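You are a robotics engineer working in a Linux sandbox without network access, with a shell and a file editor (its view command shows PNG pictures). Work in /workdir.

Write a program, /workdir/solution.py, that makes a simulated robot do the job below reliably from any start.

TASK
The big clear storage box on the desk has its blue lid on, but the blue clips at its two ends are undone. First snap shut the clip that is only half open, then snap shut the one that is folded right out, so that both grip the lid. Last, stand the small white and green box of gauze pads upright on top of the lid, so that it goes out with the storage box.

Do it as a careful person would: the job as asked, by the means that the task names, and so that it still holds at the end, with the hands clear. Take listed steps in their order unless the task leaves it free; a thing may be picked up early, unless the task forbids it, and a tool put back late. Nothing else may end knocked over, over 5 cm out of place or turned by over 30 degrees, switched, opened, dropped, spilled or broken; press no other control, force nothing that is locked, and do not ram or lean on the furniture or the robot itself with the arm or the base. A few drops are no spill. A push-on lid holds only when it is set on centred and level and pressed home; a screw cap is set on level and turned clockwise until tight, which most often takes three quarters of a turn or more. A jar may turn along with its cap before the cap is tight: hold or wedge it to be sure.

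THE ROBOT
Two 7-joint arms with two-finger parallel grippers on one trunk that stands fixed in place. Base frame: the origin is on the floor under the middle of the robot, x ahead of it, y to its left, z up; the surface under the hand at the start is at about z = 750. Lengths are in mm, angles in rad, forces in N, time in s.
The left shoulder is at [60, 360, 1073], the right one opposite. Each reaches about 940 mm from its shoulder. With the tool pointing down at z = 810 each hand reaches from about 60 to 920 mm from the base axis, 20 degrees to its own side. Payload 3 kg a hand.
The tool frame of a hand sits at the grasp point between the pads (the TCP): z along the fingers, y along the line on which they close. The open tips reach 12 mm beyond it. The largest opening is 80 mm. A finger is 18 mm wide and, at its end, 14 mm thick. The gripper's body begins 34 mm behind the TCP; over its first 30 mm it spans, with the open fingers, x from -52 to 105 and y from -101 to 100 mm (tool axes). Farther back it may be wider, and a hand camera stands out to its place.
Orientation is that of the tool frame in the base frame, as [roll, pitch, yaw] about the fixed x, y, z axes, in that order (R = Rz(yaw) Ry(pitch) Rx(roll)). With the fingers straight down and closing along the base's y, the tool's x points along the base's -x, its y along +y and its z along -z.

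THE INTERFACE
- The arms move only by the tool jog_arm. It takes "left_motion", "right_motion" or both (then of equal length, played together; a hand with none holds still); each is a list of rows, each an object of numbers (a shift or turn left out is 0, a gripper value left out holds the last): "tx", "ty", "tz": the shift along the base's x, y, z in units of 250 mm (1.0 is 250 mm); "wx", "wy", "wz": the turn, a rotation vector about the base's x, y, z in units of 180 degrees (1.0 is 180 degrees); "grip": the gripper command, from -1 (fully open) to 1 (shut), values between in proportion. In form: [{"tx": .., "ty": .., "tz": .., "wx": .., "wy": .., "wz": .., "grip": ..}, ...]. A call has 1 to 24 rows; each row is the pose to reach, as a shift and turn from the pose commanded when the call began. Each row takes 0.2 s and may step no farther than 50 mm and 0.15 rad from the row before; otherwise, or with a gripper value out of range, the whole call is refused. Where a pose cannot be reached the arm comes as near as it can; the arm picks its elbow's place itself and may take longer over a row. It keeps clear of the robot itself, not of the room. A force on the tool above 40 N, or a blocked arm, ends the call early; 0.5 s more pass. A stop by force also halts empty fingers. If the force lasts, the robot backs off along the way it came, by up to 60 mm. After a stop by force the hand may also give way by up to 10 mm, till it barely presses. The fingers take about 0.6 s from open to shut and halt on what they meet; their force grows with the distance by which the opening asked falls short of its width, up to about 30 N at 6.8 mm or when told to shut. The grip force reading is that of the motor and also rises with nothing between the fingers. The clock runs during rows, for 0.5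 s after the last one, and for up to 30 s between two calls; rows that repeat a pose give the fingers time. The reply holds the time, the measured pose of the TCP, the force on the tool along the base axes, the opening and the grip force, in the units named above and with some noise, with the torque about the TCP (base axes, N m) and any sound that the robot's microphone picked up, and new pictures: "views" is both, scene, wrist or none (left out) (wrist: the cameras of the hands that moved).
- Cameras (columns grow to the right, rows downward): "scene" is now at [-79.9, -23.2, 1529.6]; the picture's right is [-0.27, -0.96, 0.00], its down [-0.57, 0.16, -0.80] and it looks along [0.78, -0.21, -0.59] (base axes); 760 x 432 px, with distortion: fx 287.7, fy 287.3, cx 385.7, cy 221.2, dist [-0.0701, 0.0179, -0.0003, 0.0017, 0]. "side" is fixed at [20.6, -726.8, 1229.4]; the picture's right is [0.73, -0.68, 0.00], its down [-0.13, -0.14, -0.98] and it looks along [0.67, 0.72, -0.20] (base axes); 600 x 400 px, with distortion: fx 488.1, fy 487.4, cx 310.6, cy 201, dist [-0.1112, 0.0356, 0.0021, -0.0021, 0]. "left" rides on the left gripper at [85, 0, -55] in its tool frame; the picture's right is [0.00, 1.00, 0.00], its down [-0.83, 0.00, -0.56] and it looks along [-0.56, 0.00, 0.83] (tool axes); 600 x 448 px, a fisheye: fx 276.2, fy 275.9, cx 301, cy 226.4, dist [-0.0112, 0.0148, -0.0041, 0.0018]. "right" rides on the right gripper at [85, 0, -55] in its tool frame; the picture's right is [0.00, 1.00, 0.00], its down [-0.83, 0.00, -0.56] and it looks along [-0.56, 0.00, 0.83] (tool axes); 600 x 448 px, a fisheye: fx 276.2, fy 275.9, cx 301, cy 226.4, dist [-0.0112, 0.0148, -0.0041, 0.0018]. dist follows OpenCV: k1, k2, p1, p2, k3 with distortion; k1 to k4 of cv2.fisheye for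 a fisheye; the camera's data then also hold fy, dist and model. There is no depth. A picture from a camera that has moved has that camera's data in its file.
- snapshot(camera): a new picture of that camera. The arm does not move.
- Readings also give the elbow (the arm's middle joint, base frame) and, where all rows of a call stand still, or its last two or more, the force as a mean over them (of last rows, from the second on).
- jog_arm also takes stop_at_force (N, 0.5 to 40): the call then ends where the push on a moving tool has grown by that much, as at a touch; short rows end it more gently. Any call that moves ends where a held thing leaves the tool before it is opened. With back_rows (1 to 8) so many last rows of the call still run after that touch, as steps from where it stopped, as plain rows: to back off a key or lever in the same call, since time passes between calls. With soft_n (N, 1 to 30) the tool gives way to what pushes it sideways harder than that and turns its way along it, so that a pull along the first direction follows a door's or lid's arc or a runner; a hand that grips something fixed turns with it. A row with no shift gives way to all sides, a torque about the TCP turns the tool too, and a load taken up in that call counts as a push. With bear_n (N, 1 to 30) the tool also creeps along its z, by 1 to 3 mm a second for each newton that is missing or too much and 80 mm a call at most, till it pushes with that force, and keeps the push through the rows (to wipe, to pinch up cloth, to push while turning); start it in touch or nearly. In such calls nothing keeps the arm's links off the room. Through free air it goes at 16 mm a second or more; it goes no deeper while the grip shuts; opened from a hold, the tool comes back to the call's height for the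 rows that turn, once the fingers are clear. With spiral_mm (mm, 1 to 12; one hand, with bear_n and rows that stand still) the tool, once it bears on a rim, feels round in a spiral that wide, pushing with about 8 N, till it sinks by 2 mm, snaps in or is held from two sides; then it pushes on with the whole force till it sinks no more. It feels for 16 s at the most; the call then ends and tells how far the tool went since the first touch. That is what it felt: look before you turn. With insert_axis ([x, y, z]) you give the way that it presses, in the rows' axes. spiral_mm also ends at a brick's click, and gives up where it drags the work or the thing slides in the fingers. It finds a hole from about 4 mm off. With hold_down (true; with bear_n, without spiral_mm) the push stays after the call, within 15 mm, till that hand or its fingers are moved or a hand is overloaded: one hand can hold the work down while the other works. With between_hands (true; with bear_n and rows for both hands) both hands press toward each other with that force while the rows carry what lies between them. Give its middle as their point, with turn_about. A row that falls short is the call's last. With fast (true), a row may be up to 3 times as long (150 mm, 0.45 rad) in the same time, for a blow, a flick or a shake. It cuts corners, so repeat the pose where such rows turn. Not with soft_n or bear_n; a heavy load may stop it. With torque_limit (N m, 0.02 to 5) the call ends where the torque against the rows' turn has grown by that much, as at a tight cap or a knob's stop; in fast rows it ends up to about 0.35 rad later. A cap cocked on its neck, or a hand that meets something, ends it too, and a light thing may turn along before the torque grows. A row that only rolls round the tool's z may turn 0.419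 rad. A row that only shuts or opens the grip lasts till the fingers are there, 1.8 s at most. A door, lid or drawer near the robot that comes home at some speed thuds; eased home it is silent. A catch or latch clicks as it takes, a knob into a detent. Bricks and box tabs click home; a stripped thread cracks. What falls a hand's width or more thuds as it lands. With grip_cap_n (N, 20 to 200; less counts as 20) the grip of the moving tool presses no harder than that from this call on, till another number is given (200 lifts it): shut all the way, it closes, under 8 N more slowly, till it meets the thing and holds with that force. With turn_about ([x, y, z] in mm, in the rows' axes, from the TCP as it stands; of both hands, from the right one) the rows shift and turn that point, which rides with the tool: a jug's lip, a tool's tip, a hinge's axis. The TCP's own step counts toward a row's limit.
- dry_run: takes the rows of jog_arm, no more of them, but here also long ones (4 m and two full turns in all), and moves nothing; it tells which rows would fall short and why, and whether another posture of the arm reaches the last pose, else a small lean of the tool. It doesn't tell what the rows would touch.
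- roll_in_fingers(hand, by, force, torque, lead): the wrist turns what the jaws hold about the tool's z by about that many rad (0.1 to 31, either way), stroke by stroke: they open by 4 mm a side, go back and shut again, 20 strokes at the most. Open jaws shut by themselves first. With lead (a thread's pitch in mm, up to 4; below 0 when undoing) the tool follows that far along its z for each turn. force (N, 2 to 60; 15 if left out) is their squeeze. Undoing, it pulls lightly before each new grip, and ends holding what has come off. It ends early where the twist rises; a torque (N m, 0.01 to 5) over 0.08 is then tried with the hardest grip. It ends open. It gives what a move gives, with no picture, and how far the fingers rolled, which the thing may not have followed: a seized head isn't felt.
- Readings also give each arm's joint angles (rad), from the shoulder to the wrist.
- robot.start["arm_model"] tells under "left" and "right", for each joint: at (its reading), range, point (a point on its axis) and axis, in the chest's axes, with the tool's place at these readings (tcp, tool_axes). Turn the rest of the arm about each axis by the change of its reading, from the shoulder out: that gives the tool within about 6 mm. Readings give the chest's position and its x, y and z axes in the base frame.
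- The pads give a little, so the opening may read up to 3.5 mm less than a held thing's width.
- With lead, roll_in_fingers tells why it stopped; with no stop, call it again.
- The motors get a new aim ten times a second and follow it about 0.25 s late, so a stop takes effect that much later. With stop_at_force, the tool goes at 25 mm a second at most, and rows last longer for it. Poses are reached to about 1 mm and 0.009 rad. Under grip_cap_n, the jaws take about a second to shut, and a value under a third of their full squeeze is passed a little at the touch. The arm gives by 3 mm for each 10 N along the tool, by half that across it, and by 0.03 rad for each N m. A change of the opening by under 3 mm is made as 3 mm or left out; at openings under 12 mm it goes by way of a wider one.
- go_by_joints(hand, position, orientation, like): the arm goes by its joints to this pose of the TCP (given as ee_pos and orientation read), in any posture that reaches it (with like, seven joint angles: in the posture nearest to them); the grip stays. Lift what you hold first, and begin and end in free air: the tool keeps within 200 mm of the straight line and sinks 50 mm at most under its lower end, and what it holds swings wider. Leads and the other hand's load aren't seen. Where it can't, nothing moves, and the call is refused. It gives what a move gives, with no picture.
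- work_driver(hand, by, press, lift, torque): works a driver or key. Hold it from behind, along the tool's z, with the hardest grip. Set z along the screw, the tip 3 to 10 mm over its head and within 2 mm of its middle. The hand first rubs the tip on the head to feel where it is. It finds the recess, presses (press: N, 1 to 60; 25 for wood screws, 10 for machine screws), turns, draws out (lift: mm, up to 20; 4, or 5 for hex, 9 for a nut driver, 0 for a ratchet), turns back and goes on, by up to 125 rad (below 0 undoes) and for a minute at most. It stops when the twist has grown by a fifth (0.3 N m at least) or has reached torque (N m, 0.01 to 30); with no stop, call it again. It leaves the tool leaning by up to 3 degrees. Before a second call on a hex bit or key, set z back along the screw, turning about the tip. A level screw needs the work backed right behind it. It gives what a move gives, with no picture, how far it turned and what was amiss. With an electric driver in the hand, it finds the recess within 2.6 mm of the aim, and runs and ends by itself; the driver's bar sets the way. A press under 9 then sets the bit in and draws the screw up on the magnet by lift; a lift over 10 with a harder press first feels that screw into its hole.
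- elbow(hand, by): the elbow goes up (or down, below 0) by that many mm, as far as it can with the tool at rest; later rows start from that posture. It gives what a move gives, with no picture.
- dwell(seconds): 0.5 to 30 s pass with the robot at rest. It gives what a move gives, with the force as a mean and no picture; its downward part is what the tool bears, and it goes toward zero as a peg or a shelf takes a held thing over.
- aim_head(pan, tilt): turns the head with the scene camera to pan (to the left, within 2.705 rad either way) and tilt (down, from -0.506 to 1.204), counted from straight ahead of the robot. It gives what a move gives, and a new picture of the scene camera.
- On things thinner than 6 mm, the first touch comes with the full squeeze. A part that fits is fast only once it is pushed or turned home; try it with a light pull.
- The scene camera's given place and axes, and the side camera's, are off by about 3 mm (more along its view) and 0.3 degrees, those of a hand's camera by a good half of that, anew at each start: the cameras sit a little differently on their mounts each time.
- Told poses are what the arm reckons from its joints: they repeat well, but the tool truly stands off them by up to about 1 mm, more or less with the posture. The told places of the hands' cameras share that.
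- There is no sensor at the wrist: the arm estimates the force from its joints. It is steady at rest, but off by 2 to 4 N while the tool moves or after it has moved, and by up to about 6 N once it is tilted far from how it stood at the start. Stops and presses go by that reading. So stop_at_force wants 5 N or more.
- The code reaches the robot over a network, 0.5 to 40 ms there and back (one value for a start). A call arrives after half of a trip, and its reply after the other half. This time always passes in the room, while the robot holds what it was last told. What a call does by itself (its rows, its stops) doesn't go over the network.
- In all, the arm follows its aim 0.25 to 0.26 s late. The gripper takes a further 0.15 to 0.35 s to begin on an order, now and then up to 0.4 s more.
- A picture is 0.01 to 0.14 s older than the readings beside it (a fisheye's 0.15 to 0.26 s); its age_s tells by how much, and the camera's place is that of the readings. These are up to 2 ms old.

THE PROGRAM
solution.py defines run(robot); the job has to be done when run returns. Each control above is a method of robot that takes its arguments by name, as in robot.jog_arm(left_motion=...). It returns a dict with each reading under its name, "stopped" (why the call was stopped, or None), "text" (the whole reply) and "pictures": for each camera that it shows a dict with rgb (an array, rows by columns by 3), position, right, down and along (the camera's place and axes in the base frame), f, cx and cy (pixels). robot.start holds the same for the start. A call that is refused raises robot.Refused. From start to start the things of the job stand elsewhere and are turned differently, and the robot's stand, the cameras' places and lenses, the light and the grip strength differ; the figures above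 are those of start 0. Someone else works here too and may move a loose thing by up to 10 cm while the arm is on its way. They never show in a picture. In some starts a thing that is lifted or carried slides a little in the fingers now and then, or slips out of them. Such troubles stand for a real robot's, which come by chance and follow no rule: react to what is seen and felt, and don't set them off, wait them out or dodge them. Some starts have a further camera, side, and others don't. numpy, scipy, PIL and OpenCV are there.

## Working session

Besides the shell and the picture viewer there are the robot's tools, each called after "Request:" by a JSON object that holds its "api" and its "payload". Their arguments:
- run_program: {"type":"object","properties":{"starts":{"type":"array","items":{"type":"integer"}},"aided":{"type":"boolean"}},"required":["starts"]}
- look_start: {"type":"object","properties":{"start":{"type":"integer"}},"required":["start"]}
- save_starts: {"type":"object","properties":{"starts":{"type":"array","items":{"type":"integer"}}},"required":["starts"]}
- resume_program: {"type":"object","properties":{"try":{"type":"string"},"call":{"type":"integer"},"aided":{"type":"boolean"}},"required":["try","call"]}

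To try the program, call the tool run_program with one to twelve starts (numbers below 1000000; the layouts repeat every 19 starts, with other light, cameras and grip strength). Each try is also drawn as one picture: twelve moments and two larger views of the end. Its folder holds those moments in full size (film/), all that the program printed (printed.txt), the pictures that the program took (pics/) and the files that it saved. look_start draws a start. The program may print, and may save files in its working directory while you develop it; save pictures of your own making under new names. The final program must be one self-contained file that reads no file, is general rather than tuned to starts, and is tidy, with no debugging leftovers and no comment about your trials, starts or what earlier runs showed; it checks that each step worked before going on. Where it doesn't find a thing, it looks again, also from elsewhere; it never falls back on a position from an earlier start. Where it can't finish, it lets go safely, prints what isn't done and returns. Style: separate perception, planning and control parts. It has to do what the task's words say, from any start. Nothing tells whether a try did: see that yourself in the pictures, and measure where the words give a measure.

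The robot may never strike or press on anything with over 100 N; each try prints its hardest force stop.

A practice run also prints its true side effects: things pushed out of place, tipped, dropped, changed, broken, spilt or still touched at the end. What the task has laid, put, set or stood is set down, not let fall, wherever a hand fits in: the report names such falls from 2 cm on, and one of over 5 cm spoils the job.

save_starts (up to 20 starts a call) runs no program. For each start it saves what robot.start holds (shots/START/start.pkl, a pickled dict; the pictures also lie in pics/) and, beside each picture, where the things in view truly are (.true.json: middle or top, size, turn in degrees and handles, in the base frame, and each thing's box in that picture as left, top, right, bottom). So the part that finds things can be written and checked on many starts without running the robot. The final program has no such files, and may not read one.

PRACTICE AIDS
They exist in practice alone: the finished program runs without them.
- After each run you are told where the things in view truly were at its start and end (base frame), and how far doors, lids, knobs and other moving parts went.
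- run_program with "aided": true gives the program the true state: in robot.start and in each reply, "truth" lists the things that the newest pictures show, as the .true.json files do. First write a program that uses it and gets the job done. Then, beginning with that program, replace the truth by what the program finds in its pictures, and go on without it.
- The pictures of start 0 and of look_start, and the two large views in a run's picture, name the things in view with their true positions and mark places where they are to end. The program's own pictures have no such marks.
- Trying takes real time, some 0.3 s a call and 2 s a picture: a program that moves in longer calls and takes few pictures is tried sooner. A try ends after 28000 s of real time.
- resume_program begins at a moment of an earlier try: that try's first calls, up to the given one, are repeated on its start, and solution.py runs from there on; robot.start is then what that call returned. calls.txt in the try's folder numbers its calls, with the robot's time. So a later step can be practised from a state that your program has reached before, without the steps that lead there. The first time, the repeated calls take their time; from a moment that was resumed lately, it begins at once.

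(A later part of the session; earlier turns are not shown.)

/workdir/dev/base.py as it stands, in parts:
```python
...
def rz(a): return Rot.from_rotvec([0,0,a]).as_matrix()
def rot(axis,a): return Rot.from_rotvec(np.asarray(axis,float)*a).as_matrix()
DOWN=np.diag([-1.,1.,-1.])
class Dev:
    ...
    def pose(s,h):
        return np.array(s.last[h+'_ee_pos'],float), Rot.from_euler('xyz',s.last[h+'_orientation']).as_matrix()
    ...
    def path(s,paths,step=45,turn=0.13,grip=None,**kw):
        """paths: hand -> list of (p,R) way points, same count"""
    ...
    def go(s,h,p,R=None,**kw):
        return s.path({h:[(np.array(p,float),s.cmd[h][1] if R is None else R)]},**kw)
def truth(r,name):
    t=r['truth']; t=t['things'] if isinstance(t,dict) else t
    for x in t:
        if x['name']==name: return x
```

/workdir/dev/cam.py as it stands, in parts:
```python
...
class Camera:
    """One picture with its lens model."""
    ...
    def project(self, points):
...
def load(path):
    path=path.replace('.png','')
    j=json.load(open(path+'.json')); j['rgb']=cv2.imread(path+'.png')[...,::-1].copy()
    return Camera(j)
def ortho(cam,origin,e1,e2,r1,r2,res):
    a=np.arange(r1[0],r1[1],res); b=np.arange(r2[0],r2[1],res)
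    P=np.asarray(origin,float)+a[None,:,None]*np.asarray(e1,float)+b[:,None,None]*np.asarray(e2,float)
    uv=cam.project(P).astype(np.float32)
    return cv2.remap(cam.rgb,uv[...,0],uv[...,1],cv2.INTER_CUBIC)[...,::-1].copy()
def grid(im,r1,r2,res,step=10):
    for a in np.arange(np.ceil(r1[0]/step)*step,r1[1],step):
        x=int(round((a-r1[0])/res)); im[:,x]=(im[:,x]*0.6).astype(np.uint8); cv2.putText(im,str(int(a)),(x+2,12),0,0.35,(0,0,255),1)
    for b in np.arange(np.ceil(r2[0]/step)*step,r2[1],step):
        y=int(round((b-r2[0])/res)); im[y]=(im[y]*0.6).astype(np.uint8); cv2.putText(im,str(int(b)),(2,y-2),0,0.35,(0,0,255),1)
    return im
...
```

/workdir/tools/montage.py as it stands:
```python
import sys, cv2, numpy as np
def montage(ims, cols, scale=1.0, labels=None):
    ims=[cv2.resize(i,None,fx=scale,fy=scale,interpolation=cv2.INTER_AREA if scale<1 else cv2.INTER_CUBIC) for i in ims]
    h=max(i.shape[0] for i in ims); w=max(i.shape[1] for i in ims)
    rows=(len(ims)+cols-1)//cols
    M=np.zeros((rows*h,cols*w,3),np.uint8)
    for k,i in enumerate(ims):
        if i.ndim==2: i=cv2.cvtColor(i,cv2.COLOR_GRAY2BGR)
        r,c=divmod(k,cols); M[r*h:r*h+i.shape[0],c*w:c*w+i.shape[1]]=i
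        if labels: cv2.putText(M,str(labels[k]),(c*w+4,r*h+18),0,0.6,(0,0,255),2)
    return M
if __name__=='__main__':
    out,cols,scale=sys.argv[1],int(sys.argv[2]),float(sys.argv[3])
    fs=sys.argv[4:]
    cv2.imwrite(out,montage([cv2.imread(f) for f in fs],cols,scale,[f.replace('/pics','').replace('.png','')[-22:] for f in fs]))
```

Request:
{"api": "run_program", "payload": {"starts": [2,3,6,7,11,13,15,17], "aided": true}}

```text
start 2: the program ran to its end; ended at 59 s after 46 calls; force stops 0; side effects: none; picture: runs/005_start2/film.png
truly, at the start (base frame, mm): rear box clip middle [630.0, 297.0, 927.0], turned to 42.0 degrees (shut 0.0, open 80.0); front box clip middle [630.0, -308.0, 913.0], turned to 80.0 degrees (shut 0.0, open 80.0); box of gauze pads middle [595.0, 579.0, 802.0], turned 160.0 degrees; storage box lid middle [630.0, 0.0, 940.0], turned -180.0 degrees
truly, at the end (base frame, mm): rear box clip middle [630.0, 294.0, 928.0], turned to 33.9 degrees (shut 0.0, open 80.0); front box clip middle [631.0, -293.0, 928.0], turned to 34.8 degrees (shut 0.0, open 80.0); box of gauze pads middle [630.0, 60.0, 1008.0], turned 160.0 degrees; storage box lid middle [631.0, 0.0, 940.0], turned -180.0 degrees; storage box middle [631.0, 0.0, 837.0], turned -180.0 degrees; folded hand towel middle [631.0, 100.0, 782.0], turned -180.0 degrees; folded hand towel middle [631.0, -100.0, 782.0], turned -180.0 degrees; jar lid middle [924.0, -53.0, 871.0], turned 90.0 degrees
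truly, parts that move: rear box clip turns from 0 (shut) to 80 (open) degrees: 42 at the start, 33.6 to 42 on the way, 33.9 at the end; front box clip turns from 0 (shut) to 80 (open) degrees: 80 at the start, 34.6 to 80 on the way, 34.8 at the end; sharps bin flap turns from 0 (shut) to 150 (open) degrees: 150 at the start, 150 to 150 on the way, 150 at the end
left before 33.8 [ 0.  -1.4  0. ]
 [-29.6 41.7|-2 -2] [-32.0 39.8|-1 -1] [-33.0 37.8|-1 1] [-33.8 35.6|-1 1] [-34.7 35.0|2 2] [-34.8 35.0|2 6] [-34.8 35.0|3 10] [-34.8 35.0|3 13] [-34.8 34.9|4 17] [-34.8 34.9|4 21] [-34.8 34.9|5 25] [-34.8 34.8|5 29] [-34.9 34.8|6 33]
   -> 33.9 [630.0, 0.0, 940.0]
right before 34.7 [-1.4 -0.8  1.1]
 [-29.2 41.8|1 1] [-30.8 39.3|2 0] [-33.3 38.2|1 0] [-34.3 35.7|1 -0] [-34.3 34.7|4 3] [-34.4 34.7|6 7] [-34.4 34.7|5 11] [-34.4 34.6|5 15] [-34.5 34.6|6 17] [-34.5 34.6|6 20] [-34.5 34.5|7 24] [-34.7 34.4|7 28] [-34.7 34.3|7 32]
   -> 34.8 [631.0, 0.0, 940.0]
plan 0 0 -20 172
grip 25.5 19.1
lift 51.3 None [] 25.5 [ -1.   0. -31.] 0
over 54.3 None [] 25.5 [ -0.   1. -32.] 0
over 56.0 stopped in row 1 (left hand): the force on the tool changed by as much as was asked; the commanded pose now lies on the row's line, as far along as the tool got [] 25.5 [ -1.   0. -32.] 0
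{'name': 'box of gauze pads', 'centre': [630.0, 60.0, 1008.0], 'size': [72.0, 26.0, 105.0], 'yaw': 160.0, 'tilt': 0, 'foot_top_z': [955.0, 1060.0]}

start 3: the program ran to its end; ended at 56 s after 46 calls; force stops 0; side effects: none; picture: runs/005_start3/film.png
truly, at the start (base frame, mm): rear box clip middle [529.0, 335.0, 927.0], turned to 42.0 degrees (shut 0.0, open 80.0); front box clip middle [603.0, -266.0, 913.0], turned to 80.0 degrees (shut 0.0, open 80.0); box of gauze pads middle [528.0, 503.0, 802.0], turned -64.0 degrees; storage box lid middle [565.0, 40.0, 940.0], turned -173.0 degrees; folded hand towel middle [577.0, -59.0, 782.0], turned -173.0 degrees; storage box middle [565.0, 40.0, 837.0], turned -173.0 degrees; jar lid middle [924.0, -103.0, 871.0], turned 90.0 degrees
truly, at the end (base frame, mm): rear box clip middle [530.0, 331.0, 928.0], turned to 34.7 degrees (shut 0.0, open 80.0); front box clip middle [601.0, -251.0, 928.0], turned to 35.1 degrees (shut 0.0, open 80.0); box of gauze pads middle [565.0, 101.0, 1008.0], turned -64.0 degrees; storage box lid middle [565.0, 40.0, 940.0], turned -173.0 degrees; storage box middle [565.0, 40.0, 837.0], turned -173.0 degrees; folded hand towel middle [553.0, 139.0, 782.0], turned -173.0 degrees; folded hand towel middle [577.0, -59.0, 782.0], turned -173.0 degrees
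truly, parts that move: rear box clip turns from 0 (shut) to 80 (open) degrees: 42 at the start, 34.6 to 42 on the way, 34.7 at the end; front box clip turns from 0 (shut) to 80 (open) degrees: 80 at the start, 35 to 80 on the way, 35.1 at the end; sharps bin flap turns from 0 (shut) to 150 (open) degrees: 150 at the start, 150 to 150 on the way, 150 at the end
left before 34.6 [-0.9 -0.3  1.5]
 [-29.8 41.2|0 1] [-31.5 40.1|1 1] [-32.5 38.0|0 1] [-34.7 36.0|1 0] [-34.8 34.7|4 2] [-34.8 34.7|5 7] [-34.8 34.6|6 11] [-34.8 34.6|7 16] [-34.9 34.6|7 20] [-34.9 34.5|8 23] [-34.9 34.5|8 27] [-35.0 34.5|8 31] [-35.0 34.4|9 35]
   -> 34.6 [565.0, 40.0, 940.0]
right before 35.0 [-0.6 -0.1  2.5]
 [-29.2 41.9|1 2] [-30.4 39.9|1 2] [-32.0 37.9|1 2] [-34.0 35.7|2 2] [-34.6 34.8|2 4] [-34.6 34.8|5 8] [-34.6 34.7|5 12] [-34.6 34.7|5 16] [-34.6 34.7|6 20] [-34.6 34.6|6 24] [-34.6 34.6|7 28] [-34.7 34.6|7 32] [-34.7 34.5|8 34]
   -> 35.1 [565.0, 40.0, 940.0]
plan 0 0 -64 89
grip 25.5 18.2
lift 48.4 None [] 25.5 [ -0.   1. -31.] 0
over 50.7 None [] 25.5 [  0.   1. -31.] 0
over 52.8 stopped in row 1 (left hand): the force on the tool changed by as much as was asked; the commanded pose now lies on the row's line, as far along as the tool got [] 25.5 [  0.   0. -31.] 0
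{'name': 'box of gauze pads', 'centre': [565.0, 101.0, 1008.0], 'size': [72.0, 26.0, 105.0], 'yaw': -64.0, 'tilt': 0, 'foot_top_z': [955.0, 1060.0]}

start 6: the program ran to its end; ended at 48 s after 40 calls; force stops 1, the hardest at 41 N; side effects: none; picture: runs/005_start6/film.png
truly, at the start (base frame, mm): rear box clip middle [638.0, 335.0, 927.0], turned to 42.0 degrees (shut 0.0, open 80.0); front box clip middle [602.0, -269.0, 913.0], turned to 80.0 degrees (shut 0.0, open 80.0); box of gauze pads middle [568.0, 455.0, 802.0], turned -20.0 degrees; storage box lid middle [620.0, 39.0, 940.0], turned 177.0 degrees; folded hand towel middle [626.0, 139.0, 782.0], turned 177.0 degrees; storage box middle [620.0, 39.0, 837.0], turned 177.0 degrees
truly, at the end (base frame, mm): rear box clip middle [638.0, 333.0, 927.0], turned to 41.4 degrees (shut 0.0, open 80.0); front box clip middle [602.0, -255.0, 928.0], turned to 34.4 degrees (shut 0.0, open 80.0); box of gauze pads middle [561.0, 456.0, 802.0], turned -20.0 degrees; storage box lid middle [620.0, 36.0, 940.0], turned 176.0 degrees; folded hand towel middle [626.0, 138.0, 782.0], turned 176.0 degrees
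truly, parts that move: rear box clip turns from 0 (shut) to 80 (open) degrees: 42 at the start, 22.8 to 42 on the way, 41.4 at the end; front box clip turns from 0 (shut) to 80 (open) degrees: 80 at the start, 34.3 to 80 on the way, 34.4 at the end; sharps bin flap turns from 0 (shut) to 150 (open) degrees: 150 at the start, 150 to 150 on the way, 150 at the end
left before 29.5 [-3.7 -2.7 10.9]
 [-32.3 48.6|-2 14] [-34.1 47.4|-3 17] [-34.2 47.3|-1 18] [-34.4 47.2|3 22] [-34.6 47.0|5 26] [-34.7 46.8|6 30] [-34.7 46.5|6 34] [-34.8 46.3|6 36] [-34.0 44.5|-1 -1] STOP
   -> 41.3 [620.0, 35.0, 940.0]
right before 34.3 [1.7 0.1 1.1]
 [-29.3 42.4|0 1] [-30.6 39.9|-0 1] [-32.7 37.9|0 1] [-32.9 37.3|2 4] [-33.2 36.6|5 6] [-33.9 35.5|6 8] [-34.1 34.6|6 10] [-34.1 34.6|6 13] [-34.1 34.5|7 17] [-34.2 34.5|8 21] [-34.2 34.5|8 25] [-34.2 34.4|9 29] [-34.3 34.4|9 33]
   -> 34.4 [620.0, 36.0, 940.0]
plan 0 -15 -20 26
grip 25.4 17.3
lift 45.3 stopped in row 4 (left hand): the held thing left the tool; the commanded pose is now the measured one [] 11.4 [   7.   -4. -154.] 0
{'name': 'box of gauze pads', 'centre': [561.0, 456.0, 802.0], 'size': [72.0, 26.0, 105.0], 'yaw': -20.0, 'tilt': 0, 'foot_top_z': [750.0, 855.0]}

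start 7: the program ran to its end; ended at 50 s after 44 calls; force stops 1, the hardest at 40 N; side effects: none; picture: runs/005_start7/film.png
truly, at the start (base frame, mm): rear box clip middle [502.0, 359.0, 927.0], turned to 42.0 degrees (shut 0.0, open 80.0); front box clip middle [696.0, -214.0, 913.0], turned to 80.0 degrees (shut 0.0, open 80.0); box of gauze pads middle [529.0, 615.0, 802.0], turned 21.0 degrees; storage box lid middle [597.0, 78.0, 940.0], turned -161.0 degrees
truly, at the end (base frame, mm): rear box clip middle [505.0, 355.0, 925.0], turned to 46.9 degrees (shut 0.0, open 80.0); front box clip middle [693.0, -206.0, 928.0], turned to 34.5 degrees (shut 0.0, open 80.0); box of gauze pads middle [530.0, 617.0, 802.0], turned 20.0 degrees; storage box lid middle [600.0, 72.0, 940.0], turned -161.0 degrees; diffuser reed middle [901.0, 660.0, 860.0], turned 90.0 degrees; iodine bottle cap middle [895.0, 612.0, 838.0], turned -100.0 degrees; diffuser reed middle [903.0, 673.0, 860.0], turned 90.0 degrees; diffuser reed middle [915.0, 659.0, 860.0], turned 90.0 degrees; diffuser reed middle [916.0, 671.0, 860.0], turned 90.0 degrees
truly, parts that move: rear box clip turns from 0 (shut) to 80 (open) degrees: 42 at the start, 34.6 to 46.9 on the way, 46.9 at the end; front box clip turns from 0 (shut) to 80 (open) degrees: 80 at the start, 34.5 to 80 on the way, 34.5 at the end; sticky roll turns from 0 (shut) to 360 (open) degrees: -0 at the start, -0 to -0 on the way, -0 at the end
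left before 34.6 [-0.4 -0.6  3.3]
 [-29.6 42.1|1 2] [-31.7 40.0|2 3] [-32.7 38.1|1 3] [-34.1 36.5|0 2] [-34.7 34.6|4 4] [-34.7 34.6|5 7] [-34.7 34.5|6 12] [-34.7 34.5|7 16] [-34.9 34.5|8 21] [-35.0 34.4|9 25] [-35.1 34.4|11 29] [-35.1 34.3|12 34] [-35.4 33.8|-0 3] STOP
MOVED after storage box lid [597.0, 78.0, 940.0] -161.0 [600.0, 72.0, 940.0] -162.0
   -> 46.8 [600.0, 72.0, 940.0]
right before 34.5 [-0.7  1.3 -0.1]
 [-29.3 42.4|-1 0] [-30.5 40.1|-1 -0] [-32.8 37.8|-1 -0] [-33.8 35.9|-1 1] [-34.1 35.4|2 2] [-34.5 34.7|2 5] [-34.5 34.7|3 8] [-34.5 34.7|3 12] [-34.5 34.7|4 16] [-34.5 34.6|4 19] [-34.6 34.6|2 22] [-34.6 34.6|2 25] [-34.6 34.5|2 29]
   -> 34.5 [600.0, 72.0, 940.0]
plan 0 0 21 141
grip 25.2 18.8
lift 47.4 stopped in row 4 (left hand): the held thing left the tool; the commanded pose is now the measured one [] 15.5 [   1.    2. -153.] 0
{'name': 'box of gauze pads', 'centre': [530.0, 617.0, 802.0], 'size': [72.0, 26.0, 105.0], 'yaw': 20.0, 'tilt': 0, 'foot_top_z': [750.0, 855.0]}

start 11: the program ran to its end; ended at 54 s after 44 calls; force stops 1, the hardest at 40 N; side effects: none; picture: runs/005_start11/film.png
truly, at the start (base frame, mm): rear box clip middle [530.0, 224.0, 927.0], turned to 42.0 degrees (shut 0.0, open 80.0); front box clip middle [616.0, -375.0, 913.0], turned to 80.0 degrees (shut 0.0, open 80.0); box of gauze pads middle [605.0, 301.0, 802.0], turned 85.0 degrees; storage box lid middle [572.0, -70.0, 940.0], turned -172.0 degrees; storage box middle [572.0, -70.0, 837.0], turned -172.0 degrees; folded hand towel middle [586.0, -169.0, 782.0], turned -172.0 degrees
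truly, at the end (base frame, mm): rear box clip middle [531.0, 220.0, 928.0], turned to 34.3 degrees (shut 0.0, open 80.0); front box clip middle [615.0, -361.0, 928.0], turned to 34.6 degrees (shut 0.0, open 80.0); box of gauze pads middle [604.0, 324.0, 802.0], turned 85.0 degrees; storage box lid middle [573.0, -71.0, 940.0], turned -172.0 degrees; wrapped fruit cake middle [898.0, 345.0, 828.0], turned 90.0 degrees; iodine bottle cap middle [845.0, 562.0, 838.0], turned -100.0 degrees; cream jar lid middle [853.0, 509.0, 795.0], turned 110.0 degrees; sharps bin flap middle [822.0, -564.0, 898.0], turned to 150.0 degrees (shut 0.0, open 150.0); folded hand towel middle [558.0, 28.0, 782.0], turned -172.0 degrees; diffuser reed middle [851.0, 610.0, 860.0], turned 90.0 degrees; cream jar middle [853.0, 509.0, 773.0], turned 110.0 degrees; diffuser reed middle [865.0, 609.0, 860.0], turned 90.0 degrees; diffuser reed middle [853.0, 623.0, 860.0], turned 90.0 degrees
truly, parts that move: rear box clip turns from 0 (shut) to 80 (open) degrees: 42 at the start, 34.2 to 42 on the way, 34.3 at the end; front box clip turns from 0 (shut) to 80 (open) degrees: 80 at the start, 34.5 to 80 on the way, 34.6 at the end; sharps bin flap turns from 0 (shut) to 150 (open) degrees: 150 at the start, 150 to 150 on the way, 150 at the end; kitchen scale tare button slides from 0 (shut) to 2 (open) mm: -0 at the start, -0 to -0 on the way, -0 at the end
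left before 34.2 [-1.3  3.3 -0.3]
 [-29.9 42.0|2 0] [-30.9 39.9|2 2] [-33.0 37.7|1 1] [-34.2 35.6|2 1] [-34.7 35.1|5 4] [-35.0 34.8|8 9] [-35.3 34.7|9 13] [-35.3 34.7|8 17] [-35.3 34.6|9 20] [-35.4 34.6|10 25] [-35.4 34.5|11 29] [-35.2 34.5|12 34] [-34.9 34.3|13 10] STOP
   -> 34.3 [572.0, -71.0, 940.0]
right before 34.5 [-0.9 -0.9 -0.4]
 [-29.5 42.7|0 2] [-31.2 40.1|2 2] [-31.8 37.9|1 2] [-34.4 35.9|-0 -0] [-34.6 34.9|2 3] [-34.6 34.9|3 7] [-34.6 34.8|3 11] [-34.6 34.8|3 15] [-34.7 34.8|3 18] [-34.7 34.7|3 22] [-34.7 34.7|4 26] [-34.7 34.7|4 30] [-34.7 34.7|4 34]
   -> 34.6 [573.0, -71.0, 940.0]
plan 0 -15 -95 29
grip 25.2 19.3
lift 51.3 stopped in row 5 (left hand): the held thing left the tool; the commanded pose is now the measured one [] 10.1 [  -1.   23. -192.] 0
{'name': 'box of gauze pads', 'centre': [604.0, 324.0, 802.0], 'size': [72.0, 26.0, 105.0], 'yaw': 85.0, 'tilt': 0, 'foot_top_z': [750.0, 855.0]}

start 13: the program ran to its end; ended at 55 s after 46 calls; force stops 0; side effects: none; picture: runs/005_start13/film.png
truly, at the start (base frame, mm): rear box clip middle [630.0, 197.0, 927.0], turned to 42.0 degrees (shut 0.0, open 80.0); front box clip middle [630.0, -408.0, 913.0], turned to 80.0 degrees (shut 0.0, open 80.0); box of gauze pads middle [460.0, 228.0, 802.0], turned -50.0 degrees; storage box lid middle [630.0, -100.0, 940.0], turned -180.0 degrees
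truly, at the end (base frame, mm): rear box clip middle [632.0, 195.0, 927.0], turned to 40.7 degrees (shut 0.0, open 80.0); front box clip middle [630.0, -396.0, 928.0], turned to 36.1 degrees (shut 0.0, open 80.0); box of gauze pads middle [640.0, -52.0, 1008.0], turned -50.0 degrees; storage box lid middle [631.0, -101.0, 940.0], turned 180.0 degrees; storage box middle [631.0, -101.0, 837.0], turned 180.0 degrees; folded hand towel middle [631.0, -1.0, 782.0], turned 180.0 degrees; folded hand towel middle [631.0, -201.0, 782.0], turned 180.0 degrees; jar lid middle [924.0, -153.0, 871.0], turned 90.0 degrees
truly, parts that move: rear box clip turns from 0 (shut) to 80 (open) degrees: 42 at the start, 23.4 to 42 on the way, 40.7 at the end; front box clip turns from 0 (shut) to 80 (open) degrees: 80 at the start, 36.1 to 80 on the way, 36.1 at the end; sharps bin flap turns from 0 (shut) to 150 (open) degrees: 150 at the start, 150 to 150 on the way, 150 at the end
left before 29.9 [-0.8 -3.2  8.8]
 [-32.4 47.8|-5 12] [-34.4 46.9|-6 13] [-34.6 46.8|-3 17] [-34.7 46.6|-0 21] [-35.2 46.5|4 25] [-35.4 46.3|5 27] [-35.5 46.1|6 30] [-35.7 34.9|1 6] [-36.0 34.8|2 18] [-36.0 34.8|3 21] [-36.0 34.8|4 25] [-36.0 34.7|5 29] [-36.0 34.7|6 33]
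   -> 40.6 [631.0, -102.0, 940.0]
right before 36.1 [-0.5 -0.8  0.5]
 [-29.3 42.4|-1 1] [-30.2 40.1|-1 2] [-33.1 38.0|-0 -1] [-33.7 35.9|-0 1] [-35.0 34.7|-0 1] [-35.0 34.7|1 4] [-35.1 34.7|2 8] [-35.1 34.6|2 12] [-35.1 34.6|2 16] [-35.1 34.5|2 19] [-35.1 34.5|3 24] [-35.1 34.5|3 28] [-35.2 34.4|3 31]
   -> 36.1 [631.0, -101.0, 940.0]
plan 0 -15 -50 30
grip 25.4 18.2
lift 48.1 None [] 25.4 [  9. -11. -31.] 0
over 50.2 None [] 25.4 [  9. -12. -31.] 0
over 52.4 stopped in row 1 (left hand): the force on the tool changed by as much as was asked; the commanded pose now lies on the row's line, as far along as the tool got [] 25.4 [  9. -11. -31.] 0
{'name': 'box of gauze pads', 'centre': [640.0, -52.0, 1008.0], 'size': [72.0, 26.0, 105.0], 'yaw': -50.0, 'tilt': 0, 'foot_top_z': [955.0, 1060.0]}

start 15: the program ran to its end; ended at 58 s after 46 calls; force stops 0; side effects: none; picture: runs/005_start15/film.png
truly, at the start (base frame, mm): rear box clip middle [672.0, 281.0, 927.0], turned to 42.0 degrees (shut 0.0, open 80.0); front box clip middle [630.0, -322.0, 913.0], turned to 80.0 degrees (shut 0.0, open 80.0); box of gauze pads middle [513.0, 319.0, 802.0], turned 165.0 degrees; storage box lid middle [651.0, -15.0, 940.0], turned 176.0 degrees; folded hand towel middle [658.0, 85.0, 782.0], turned 176.0 degrees
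truly, at the end (base frame, mm): rear box clip middle [672.0, 278.0, 928.0], turned to 34.3 degrees (shut 0.0, open 80.0); front box clip middle [631.0, -307.0, 928.0], turned to 34.5 degrees (shut 0.0, open 80.0); box of gauze pads middle [666.0, 41.0, 1008.0], turned 165.0 degrees; storage box lid middle [652.0, -15.0, 940.0], turned 176.0 degrees; storage box middle [652.0, -15.0, 837.0], turned 176.0 degrees; folded hand towel middle [658.0, 85.0, 782.0], turned 176.0 degrees; folded hand towel middle [645.0, -114.0, 782.0], turned 176.0 degrees; jar lid middle [924.0, -103.0, 871.0], turned 90.0 degrees
truly, parts that move: rear box clip turns from 0 (shut) to 80 (open) degrees: 42 at the start, 34.1 to 42 on the way, 34.3 at the end; front box clip turns from 0 (shut) to 80 (open) degrees: 80 at the start, 34.4 to 80 on the way, 34.5 at the end; sharps bin flap turns from 0 (shut) to 150 (open) degrees: 150 at the start, 150 to 150 on the way, 150 at the end
left before 34.1 [-1.5  0.1  1.9]
 [-29.8 42.7|1 -0] [-30.8 40.1|0 1] [-33.0 38.4|0 -1] [-33.8 36.4|1 -0] [-35.1 34.9|3 2] [-35.2 34.9|4 7] [-35.2 34.9|4 10] [-35.2 34.9|5 14] [-35.2 34.8|5 15] [-35.2 34.8|5 19] [-35.3 34.8|6 22] [-35.4 34.8|6 26] [-35.4 34.7|6 30]
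   -> 34.2 [651.0, -15.0, 940.0]
right before 34.4 [-1.3 -1.1  0. ]
 [-29.0 42.0|1 -0] [-31.2 39.8|1 -0] [-32.1 37.9|2 0] [-33.5 35.9|1 1] [-34.6 34.9|4 3] [-34.6 34.9|5 7] [-34.6 34.8|5 11] [-34.6 34.8|6 15] [-34.6 34.8|6 17] [-34.7 34.7|6 20] [-35.0 34.4|7 24] [-35.0 34.4|7 28] [-35.1 34.3|7 31]
   -> 34.5 [652.0, -15.0, 940.0]
plan 0 60 165 18
grip 25.2 18.2
lift 51.0 None [] 25.2 [ 14.  -4. -32.] 0
over 53.3 None [] 25.2 [ 14.  -4. -32.] 0
over 55.4 stopped in row 1 (left hand): the force on the tool changed by as much as was asked; the commanded pose now lies on the row's line, as far along as the tool got [] 25.4 [ 14.  -4. -31.] 0
{'name': 'box of gauze pads', 'centre': [666.0, 41.0, 1008.0], 'size': [72.0, 26.0, 105.0], 'yaw': 165.0, 'tilt': 0, 'foot_top_z': [955.0, 1060.0]}

start 17: the program ran to its end; ended at 52 s after 42 calls; force stops 1, the hardest at 44 N; side effects: none; picture: runs/005_start17/film.png
truly, at the start (base frame, mm): rear box clip middle [507.0, 165.0, 927.0], turned to 42.0 degrees (shut 0.0, open 80.0); front box clip middle [562.0, -437.0, 913.0], turned to 80.0 degrees (shut 0.0, open 80.0); box of gauze pads middle [540.0, 450.0, 802.0], turned 144.0 degrees; storage box lid middle [534.0, -130.0, 940.0], turned -175.0 degrees; storage box middle [534.0, -130.0, 837.0], turned -175.0 degrees; folded hand towel middle [543.0, -230.0, 782.0], turned -175.0 degrees
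truly, at the end (base frame, mm): rear box clip middle [506.0, 164.0, 928.0], turned to 35.3 degrees (shut 0.0, open 80.0); front box clip middle [562.0, -423.0, 927.0], turned to 41.9 degrees (shut 0.0, open 80.0); box of gauze pads middle [534.0, -67.0, 1007.0], turned 144.0 degrees; storage box lid middle [534.0, -126.0, 940.0], turned -174.0 degrees; storage box middle [534.0, -128.0, 837.0], turned -174.0 degrees; folded hand towel middle [524.0, -29.0, 782.0], turned -174.0 degrees; folded hand towel middle [544.0, -228.0, 782.0], turned -174.0 degrees; sharps bin flap middle [822.0, -564.0, 898.0], turned to 150.0 degrees (shut 0.0, open 150.0); jar lid middle [874.0, -153.0, 871.0], turned 90.0 degrees
truly, parts that move: rear box clip turns from 0 (shut) to 80 (open) degrees: 42 at the start, 34.3 to 42 on the way, 35.3 at the end; front box clip turns from 0 (shut) to 80 (open) degrees: 80 at the start, 22.5 to 80 on the way, 41.9 at the end; sharps bin flap turns from 0 (shut) to 150 (open) degrees: 150 at the start, 150 to 150 on the way, 150 at the end; kitchen scale tare button slides from 0 (shut) to 2 (open) mm: -0 at the start, -0 to -0 on the way, -0 at the end
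left before 35.1 [ 0.4 -1.4  1.1]
 [-29.6 42.0|-0 1] [-30.6 39.8|0 1] [-32.1 37.3|-0 1] [-33.6 35.9|-1 2] [-34.9 34.9|3 4] [-34.9 34.9|4 8] [-34.9 34.8|6 12] [-35.1 34.8|7 16] [-35.1 34.7|7 20] [-35.2 34.7|9 24] [-35.2 34.6|10 29] [-35.3 34.6|11 33] [-35.0 34.6|9 37]
   -> 35.2 [534.0, -130.0, 940.0]
right before 29.5 [-2.4  3.3 11.6]
 [-31.8 48.6|-4 13] [-33.6 47.3|-6 15] [-33.8 47.2|-2 18] [-33.9 47.0|1 22] [-34.1 46.8|3 27] [-34.2 46.4|5 31] [-34.3 46.1|5 35] [-34.3 46.0|3 37] [-33.2 44.2|-0 0] STOP
   -> 41.8 [534.0, -126.0, 940.0]
plan 0 0 -36 169
grip 25.5 17.7
lift 43.8 None [] 25.5 [  0.  -0. -32.] 0
over 46.7 None [] 25.5 [  1.  -1. -32.] 0
over 48.8 stopped in row 1 (left hand): the force on the tool changed by as much as was asked; the commanded pose now lies on the row's line, as far along as the tool got [] 25.5 [  0.  -1. -32.] 0
{'name': 'box of gauze pads', 'centre': [534.0, -67.0, 1007.0], 'size': [72.0, 26.0, 105.0], 'yaw': 144.0, 'tilt': 0, 'foot_top_z': [955.0, 1060.0]}
```

```bash
cd /workdir; ls runs/005_start11/film; tail -8 runs/005_start11/calls.txt; python3 tools/montage.py view/m1.png 3 0.8 $(ls runs/005_start11/pics/*_left.png | tail -4 | head -3) $(ls runs/005_start7/pics/*_left.png | tail -4 | head -3)
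```

```text
00_0s.png
01_6s.png
02_11s.png
03_17s.png
04_24s.png
05_29s.png
06_34s.png
07_39s.png
08_48s.png
09_53s.png
10_54s.png
11_54s.png
37 38.9 s jog_arm
38 42.3 s jog_arm
39 43.5 s jog_arm
40 47.6 s jog_arm
41 49.7 s jog_arm
42 51.3 s jog_arm
43 53.0 s jog_arm
44 54.1 s jog_arm
```

View /workdir/view/m1.png

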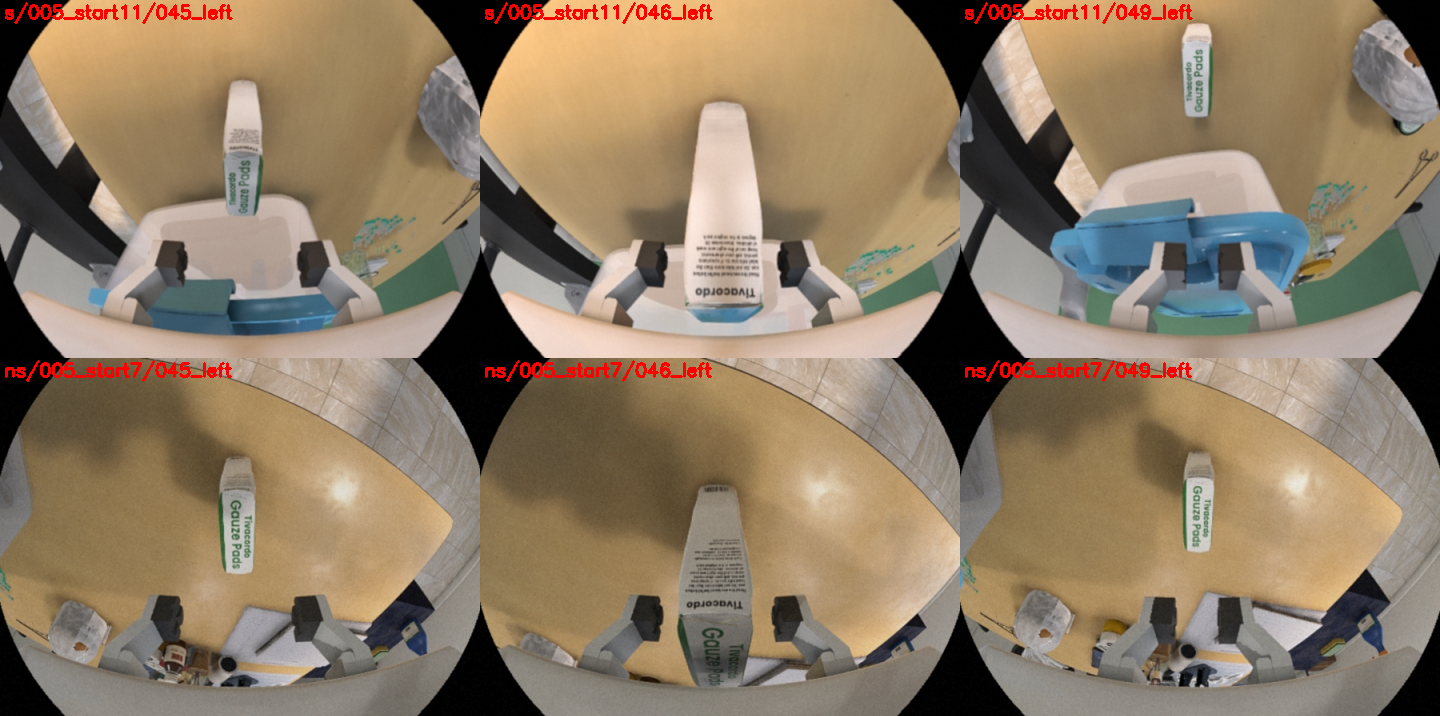

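```bash
cd /workdir; cat > dev/e5.py <<'EOF'
UP=np.array([0,0,1.])
def run(robot):
    d=Dev(robot); rec=[]
    def note(tag):
        g=truth(d.last,'box of gauze pads')
        rec.append(dict(tag=tag,truth=d.last['truth'],pics=d.last['pictures'],pose=d.pose('left'),opening=d.last['left_opening']))
        print(tag,d.last['stopped'],d.last['left_ee_pos'],d.last['left_opening'],g and {k:v for k,v in g.items() if k not in('name','box')})
    g=truth(robot.start,'box of gauze pads')
    c=np.array(g['centre']); yaw=np.radians(g['yaw']); yaw=(yaw+np.pi/2)%np.pi-np.pi/2
    R=rz(yaw)@DOWN
    d.go('left',c+UP*150,R,grip=-0.4,views='wrist'); note('hover')
    d.go('left',c+UP*32,R); d.path({'left':[d.cmd['left']]},grip=1,grip_cap_n=20,views='wrist'); note('grip')
    d.go('left',c+UP*300,R,views='wrist'); note('lift')
    # show the bottom to the right camera
    Rs=rz(-np.pi/2)@rot([0,1,0],-1.2)@DOWN
    d.path({'left':[(np.array([550,150,1130.]),Rs)],'right':[(np.array([560,-170,1090.]),rz(np.pi/2)@rot([0,1,0],-0.7)@DOWN)]},views='both'); note('show')
    d.path({'left':[(np.array([550,350,1100.]),DOWN)],'right':[(np.array([500,-400,1200.]),DOWN)]})
    # drop it flat from a low height, for pictures
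    d.go('left',[520,480,900.],rot([1,0,0],0.75)@DOWN); d.go('left',[520,480,828.],stop_at_force=5); 
    d.path({'left':[d.cmd['left']]*3},grip=-1); d.go('left',[520,480,1000.]); 
    for p in ([560,500,1150.],[600,520,1000.],[560,560,900.],[480,420,950.]):
        d.go('left',p,DOWN,views='both'); note('flat')
    pickle.dump(rec,open('rec.pkl','wb'))
EOF
cat dev/base.py dev/e5.py > solution.py
```

```text
(no output)
```

Request:
{"api": "run_program", "payload": {"starts": [1], "aided": true}}

```text
start 1: the program ran to its end; ended at 29 s after 14 calls; force stops 0; side effects: gauze box tipped; picture: runs/006_start1/film.png
truly, at the start (base frame, mm): rear box clip middle [630.0, 197.0, 927.0], turned to 42.0 degrees (shut 0.0, open 80.0); front box clip middle [630.0, -408.0, 913.0], turned to 80.0 degrees (shut 0.0, open 80.0); box of gauze pads middle [592.0, 453.0, 802.0], turned 6.0 degrees; storage box lid middle [630.0, -100.0, 940.0], turned -180.0 degrees
truly, at the end (base frame, mm): rear box clip middle [630.0, 197.0, 927.0], turned to 42.0 degrees (shut 0.0, open 80.0); front box clip middle [630.0, -408.0, 913.0], turned to 80.0 degrees (shut 0.0, open 80.0); box of gauze pads middle [519.0, 473.0, 763.0], turned 1.0 degrees; storage box lid middle [630.0, -100.0, 940.0], turned -180.0 degrees
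truly, parts that move: rear box clip turns from 0 (shut) to 80 (open) degrees: 42 at the start, 42 to 42 on the way, 42 at the end; front box clip turns from 0 (shut) to 80 (open) degrees: 80 at the start, 80 to 80 on the way, 80 at the end; sticky roll turns from 0 (shut) to 360 (open) degrees: -0 at the start, -0 to -0 on the way, -0 at the end
hover None [591.4, 453.8, 952.3] 56.0 {'centre': [592.0, 453.0, 802.0], 'size': [72.0, 26.0, 105.0], 'yaw': 6.0, 'tilt': 0, 'foot_top_z': [750.0, 855.0]}
grip None [591.8, 452.7, 833.8] 25.5 {'centre': [592.0, 453.0, 803.0], 'size': [72.0, 26.0, 105.0], 'yaw': 6.0, 'tilt': 0, 'foot_top_z': [750.0, 855.0]}
lift None [591.1, 453.1, 1102.3] 25.5 {'centre': [591.0, 453.0, 1071.0], 'size': [72.0, 26.0, 105.0], 'yaw': 6.0, 'tilt': 0, 'foot_top_z': [1018.0, 1123.0]}
show None [549.9, 149.2, 1129.7] 25.5 {'centre': [550.0, 120.0, 1119.0], 'size': [72.0, 26.0, 105.0], 'yaw': -90.0, 'tilt': 69, 'foot_top_z': [1066.0, 1171.0]}
flat None [560.1, 500.0, 1149.9] 79.8 {'centre': [519.0, 473.0, 763.0], 'size': [72.0, 26.0, 105.0], 'yaw': 1.0, 'tilt': 90, 'foot_top_z': [750.0, 776.0]}
flat None [600.2, 520.2, 1000.1] 79.8 {'centre': [519.0, 473.0, 763.0], 'size': [72.0, 26.0, 105.0], 'yaw': 1.0, 'tilt': 90, 'foot_top_z': [750.0, 776.0]}
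flat None [559.9, 560.4, 900.1] 79.8 {'centre': [519.0, 473.0, 763.0], 'size': [72.0, 26.0, 105.0], 'yaw': 1.0, 'tilt': 90, 'foot_top_z': [750.0, 776.0]}
flat None [479.8, 420.3, 949.5] 79.8 {'centre': [519.0, 473.0, 763.0], 'size': [72.0, 26.0, 105.0], 'yaw': 1.0, 'tilt': 90, 'foot_top_z': [750.0, 776.0]}
```

```bash
cd /workdir; ls runs/006_start1 runs/006_start1/pics | grep -v json | tr '\n' ' '; python3 - <<'EOF'
import sys,pickle,glob; sys.path[:0]=['dev','tools']
from cam import *; from montage import montage
from base import *
rec=pickle.load(open(glob.glob('runs/006_start1/**/rec.pkl',recursive=True)[0],'rb'))
c=np.array([592,453,802.5]); R=rz(np.radians(6)); ex,ey,ez=R.T
P='runs/004_start1/pics/'
res=0.3
def face(cam,o,e1,e2,w,h): return grid(ortho(cam,o,e1,e2,(-w/2-8,w/2+8),(-h/2-8,h/2+8),res),(-w/2-8,w/2+8),(-h/2-8,h/2+8),res,20)
ims=[]
flat=[Camera(r['pics']['left']) for r in rec if r['tag']=='flat']
Rf=rz(np.radians(1))
ims.append(face(flat[2],[519,473,776],Rf[:,0],Rf[:,1],72,105))
ims.append(face(load(P+'002_left'),c+ey*13,-ex,-ez,72,105))
ims.append(face(load(P+'003_left'),c-ey*13,ex,-ez,72,105))
ims.append(face(load(P+'006_left'),c+ez*52.5,ey,ex,26,72))
sh=[r for r in rec if r['tag']=='show'][0]; p,Rt=sh['pose']; cb=p+Rt[:,2]*31.3
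ims.append(face(Camera(sh['pics']['right']),cb+Rt[:,2]*52.5,Rt[:,1],Rt[:,0],26,72))
a=montage(ims,5)
b=montage([sh['pics']['right']['rgb'][...,::-1],flat[0].rgb[...,::-1],flat[3].rgb[...,::-1]],3,0.81)
W=max(a.shape[1],b.shape[1])
cv2.imwrite('view/z.png',np.vstack([np.pad(i,((0,0),(0,W-i.shape[1]),(0,0))) for i in (a,b)]))
EOF
```

```text
runs/006_start1: calls.txt film film.png pics printed.txt rec.pkl solution.py  runs/006_start1/pics: 000_left.png 000_right.png 000_scene.png 000_side.png 001_left.png 003_left.png 005_left.png 006_left.png 006_right.png 006_scene.png 014_left.png 014_scene.png 015_left.png 015_scene.png 016_left.png 016_scene.png 017_left.png 017_scene.png 
```

View /workdir/view/z.png

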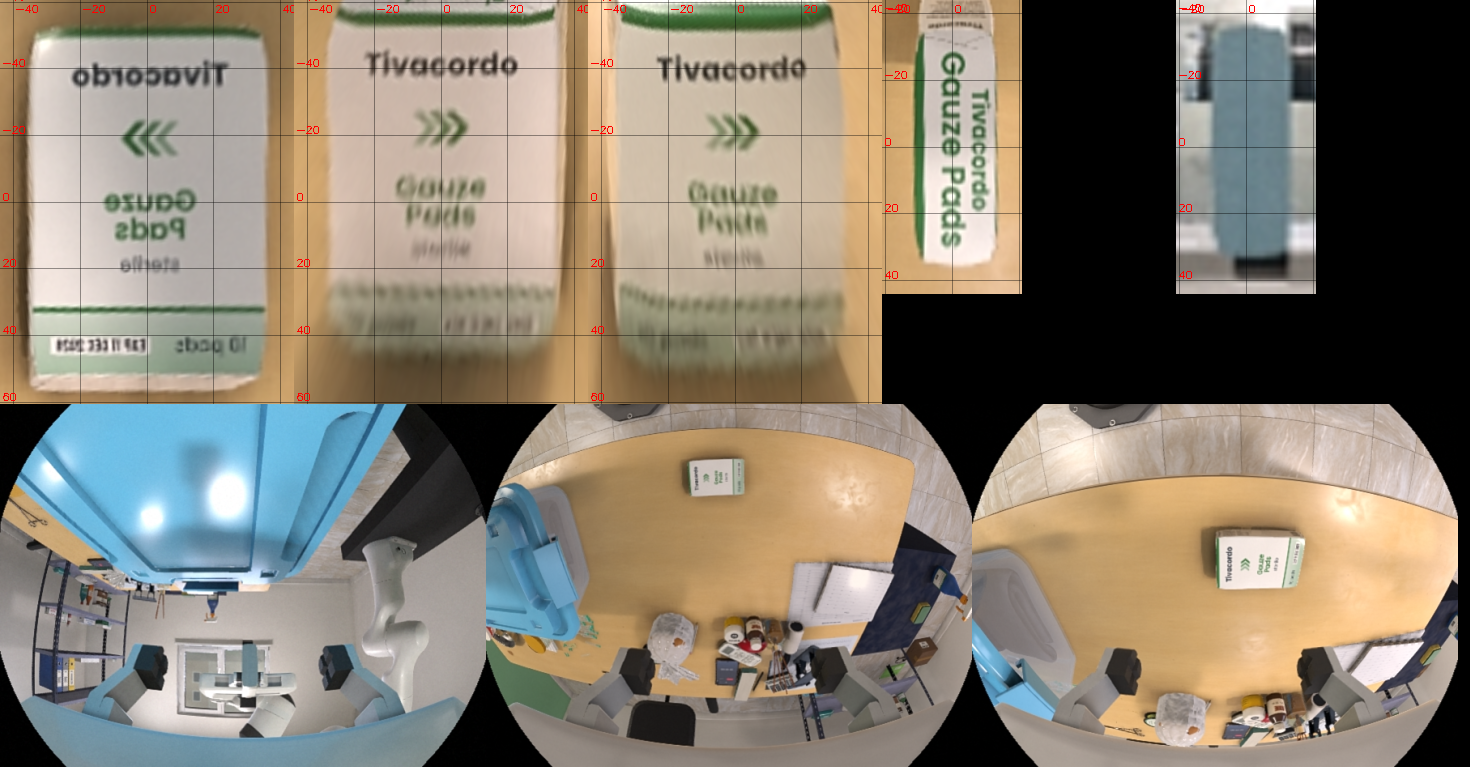

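Request:
{"api": "save_starts", "payload": {"starts": [19,20,21,22,23,24,25,26,27,28,29,30,31,32,33,34,35,36,37,38]}}

```text
shots/19: start.pkl, pics/000_scene.true.json, pics/000_right.true.json, pics/000_left.true.json, pics/000_side.true.json
shots/20: start.pkl, pics/000_scene.true.json, pics/000_right.true.json, pics/000_left.true.json, pics/000_side.true.json
shots/21: start.pkl, pics/000_scene.true.json, pics/000_right.true.json, pics/000_left.true.json, pics/000_side.true.json
shots/22: start.pkl, pics/000_scene.true.json, pics/000_right.true.json, pics/000_left.true.json, pics/000_side.true.json
shots/23: start.pkl, pics/000_scene.true.json, pics/000_right.true.json, pics/000_left.true.json, pics/000_side.true.json
shots/24: start.pkl, pics/000_scene.true.json, pics/000_right.true.json, pics/000_left.true.json, pics/000_side.true.json
shots/25: start.pkl, pics/000_scene.true.json, pics/000_right.true.json, pics/000_left.true.json, pics/000_side.true.json
shots/26: start.pkl, pics/000_scene.true.json, pics/000_right.true.json, pics/000_left.true.json, pics/000_side.true.json
shots/27: start.pkl, pics/000_scene.true.json, pics/000_right.true.json, pics/000_left.true.json, pics/000_side.true.json
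shots/28: start.pkl, pics/000_scene.true.json, pics/000_right.true.json, pics/000_left.true.json, pics/000_side.true.json
shots/29: start.pkl, pics/000_scene.true.json, pics/000_right.true.json, pics/000_left.true.json, pics/000_side.true.json
shots/30: start.pkl, pics/000_scene.true.json, pics/000_right.true.json, pics/000_left.true.json, pics/000_side.true.json
shots/31: start.pkl, pics/000_scene.true.json, pics/000_right.true.json, pics/000_left.true.json, pics/000_side.true.json
shots/32: start.pkl, pics/000_scene.true.json, pics/000_right.true.json, pics/000_left.true.json, pics/000_side.true.json
shots/33: start.pkl, pics/000_scene.true.json, pics/000_right.true.json, pics/000_left.true.json, pics/000_side.true.json
shots/34: start.pkl, pics/000_scene.true.json, pics/000_right.true.json, pics/000_left.true.json, pics/000_side.true.json
shots/35: start.pkl, pics/000_scene.true.json, pics/000_right.true.json, pics/000_left.true.json, pics/000_side.true.json
shots/36: start.pkl, pics/000_scene.true.json, pics/000_right.true.json, pics/000_left.true.json, pics/000_side.true.json
shots/37: start.pkl, pics/000_scene.true.json, pics/000_right.true.json, pics/000_left.true.json, pics/000_side.true.json
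shots/38: start.pkl, pics/000_scene.true.json, pics/000_right.true.json, pics/000_left.true.json, pics/000_side.true.json
```

```bash
cd /workdir; cat > tools/outline.py <<'EOF'
import sys,pickle,glob,json; sys.path[:0]=['dev','tools']
from cam import *; from base import *
from scipy.optimize import least_squares
# nominal rounded rectangle, measure offsets of blue edge along the normal
def outline(n=200):
    pts=[];nr=[]
    hx,hy,r=179.5,283,65
    for y in np.arange(0,hy-r,20): pts.append((hx,y)); nr.append((1,0))
    for a in np.radians(np.arange(0,90,11.25)): pts.append((hx-r+r*np.cos(a),hy-r+r*np.sin(a))); nr.append((np.cos(a),np.sin(a)))
    for x in np.arange(hx-r,60,-12): pts.append((x,hy)); nr.append((0,1))
    return np.array(pts),np.array(nr,float)
P,N=outline(); data=[[] for _ in P]
for s in range(19):
  tr=[t for t in json.load(open(f'shots/{s}/pics/000_scene.true.json'))['things']]
  lid=[t for t in tr if t['name']=='storage box lid'][0]; a,b=[np.array(t['pivot']) for t in tr if 'clip' in t['name']][:2]
  d=(a-b)*np.sign((a-b)[1]); yaw=np.arctan2(-d[0],d[1]); c=np.array(lid['centre'])*[1,1,0]; R=rz(yaw)
  for cn in ('left','right','scene'):
    cam=load(f'shots/{s}/pics/000_{cn}'); L=np.log(cam.rgb.astype(np.float32)+12); blue=np.clip((L[...,2]-L[...,0]),-0.1,0.5)
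    cl=(cam.position-c)@R
    for sx in(1,-1):
      for sy in(1,-1):
        p=P*[sx,sy]; n=N*[sx,sy]; t=np.arange(-40,40,0.5)
        Q=p[:,None]+n[:,None]*t[None,:,None]; Q=np.concatenate([Q,np.full(Q.shape[:2]+(1,),930.)],-1)@R.T+c
        uv=cam.project(Q).astype(np.float32); v=cv2.remap(blue,uv[...,0],uv[...,1],cv2.INTER_LINEAR,borderValue=np.nan)
        g=cv2.GaussianBlur(v[:,:-4]-v[:,4:],(7,1),0)
        for i in range(len(P)):
            if np.isnan(v[i]).any() or v[i,:10].mean()<0.4 or v[i,-10:].mean()>0.1: continue
            k=g[i].argmax(); slope=((p[i]-cl[:2])@n[i])/(cl[2]-930)
            data[i].append((t[k+2],slope,cn=='scene'))
for i,D in enumerate(data):
    D=np.array(D); W=D[(D[:,1]>0)&(D[:,2]==0)]
    f=least_squares(lambda x:x[0]+x[1]*W[:,1]-W[:,0],[0,5],loss='cauchy',f_scale=1.5)
    B=D[D[:,1]<-0.1]
    print(P[i].round(1),len(W),f.x.round(1),(P[i]+N[i]*f.x[0]).round(1),np.median(np.abs(f.fun)).round(1),'| low',len(B),np.round(np.median((B[:,0]-f.x[0])/B[:,1]),1) if len(B) else '')
EOF
python3 tools/outline.py
```

```text
[179.5   0. ] 96 [ 2.3 -0.1] [181.8   0. ] 1.8 | low 40 -17.9
[179.5  20. ] 97 [ 2.8 -0.4] [182.3  20. ] 2.0 | low 43 -16.1
[179.5  40. ] 100 [ 2.5 -0.5] [182.  40.] 1.8 | low 42 -16.2
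[179.5  60. ] 100 [2.1 0. ] [181.6  60. ] 1.7 | low 44 -17.4
[179.5  80. ] 104 [1.9 0.3] [181.4  80. ] 1.7 | low 44 -17.9
[179.5 100. ] 108 [ 1.9 -0.2] [181.4 100. ] 1.8 | low 44 -17.7
[179.5 120. ] 114 [1.6 0.6] [181.1 120. ] 2.0 | low 43 -17.9
[179.5 140. ] 110 [1.5 1.3] [181. 140.] 2.0 | low 45 -17.7
[179.5 160. ] 101 [1.2 1.8] [180.7 160. ] 1.6 | low 45 -17.3
[179.5 180. ] 100 [1.6 1.1] [181.1 180. ] 1.7 | low 43 -15.8
[179.5 200. ] 99 [1.5 0.8] [181. 200.] 1.7 | low 45 -15.6
[179.5 218. ] 93 [-0.2  0.8] [179.3 218. ] 1.5 | low 46 -14.0
[178.3 230.7] 101 [-2.1  0.8] [176.2 230.3] 1.8 | low 44 -11.5
[174.6 242.9] 101 [-4.3  1. ] [170.6 241.2] 2.0 | low 44 -10.4
[168.5 254.1] 101 [-6.4  1.6] [163.2 250.6] 2.1 | low 45 -11.2
[160.5 264. ] 105 [-7.3  2.2] [155.3 258.8] 2.1 | low 38 -11.1
[150.6 272. ] 104 [-8.1  2.4] [146.1 265.3] 1.6 | low 24 -14.4
[139.4 278.1] 106 [-8.   2.7] [136.3 270.7] 1.8 | low 9 -19.4
[127.2 281.8] 108 [-7.9  3.3] [125.6 274. ] 1.4 | low 7 -25.0
[114.5 283. ] 104 [-6.5  3. ] [114.5 276.5] 1.6 | low 8 -13.9
[102.5 283. ] 102 [-5.3  3.5] [102.5 277.7] 1.4 | low 8 -14.1
[ 90.5 283. ] 104 [-4.1  2.9] [ 90.5 278.9] 1.3 | low 8 -14.2
[ 78.5 283. ] 109 [-3.   2.8] [ 78.5 280. ] 1.5 | low 8 -12.6
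[ 66.5 283. ] 94 [-1.8  2.8] [ 66.5 281.2] 3.3 | low 8 -29.3
```

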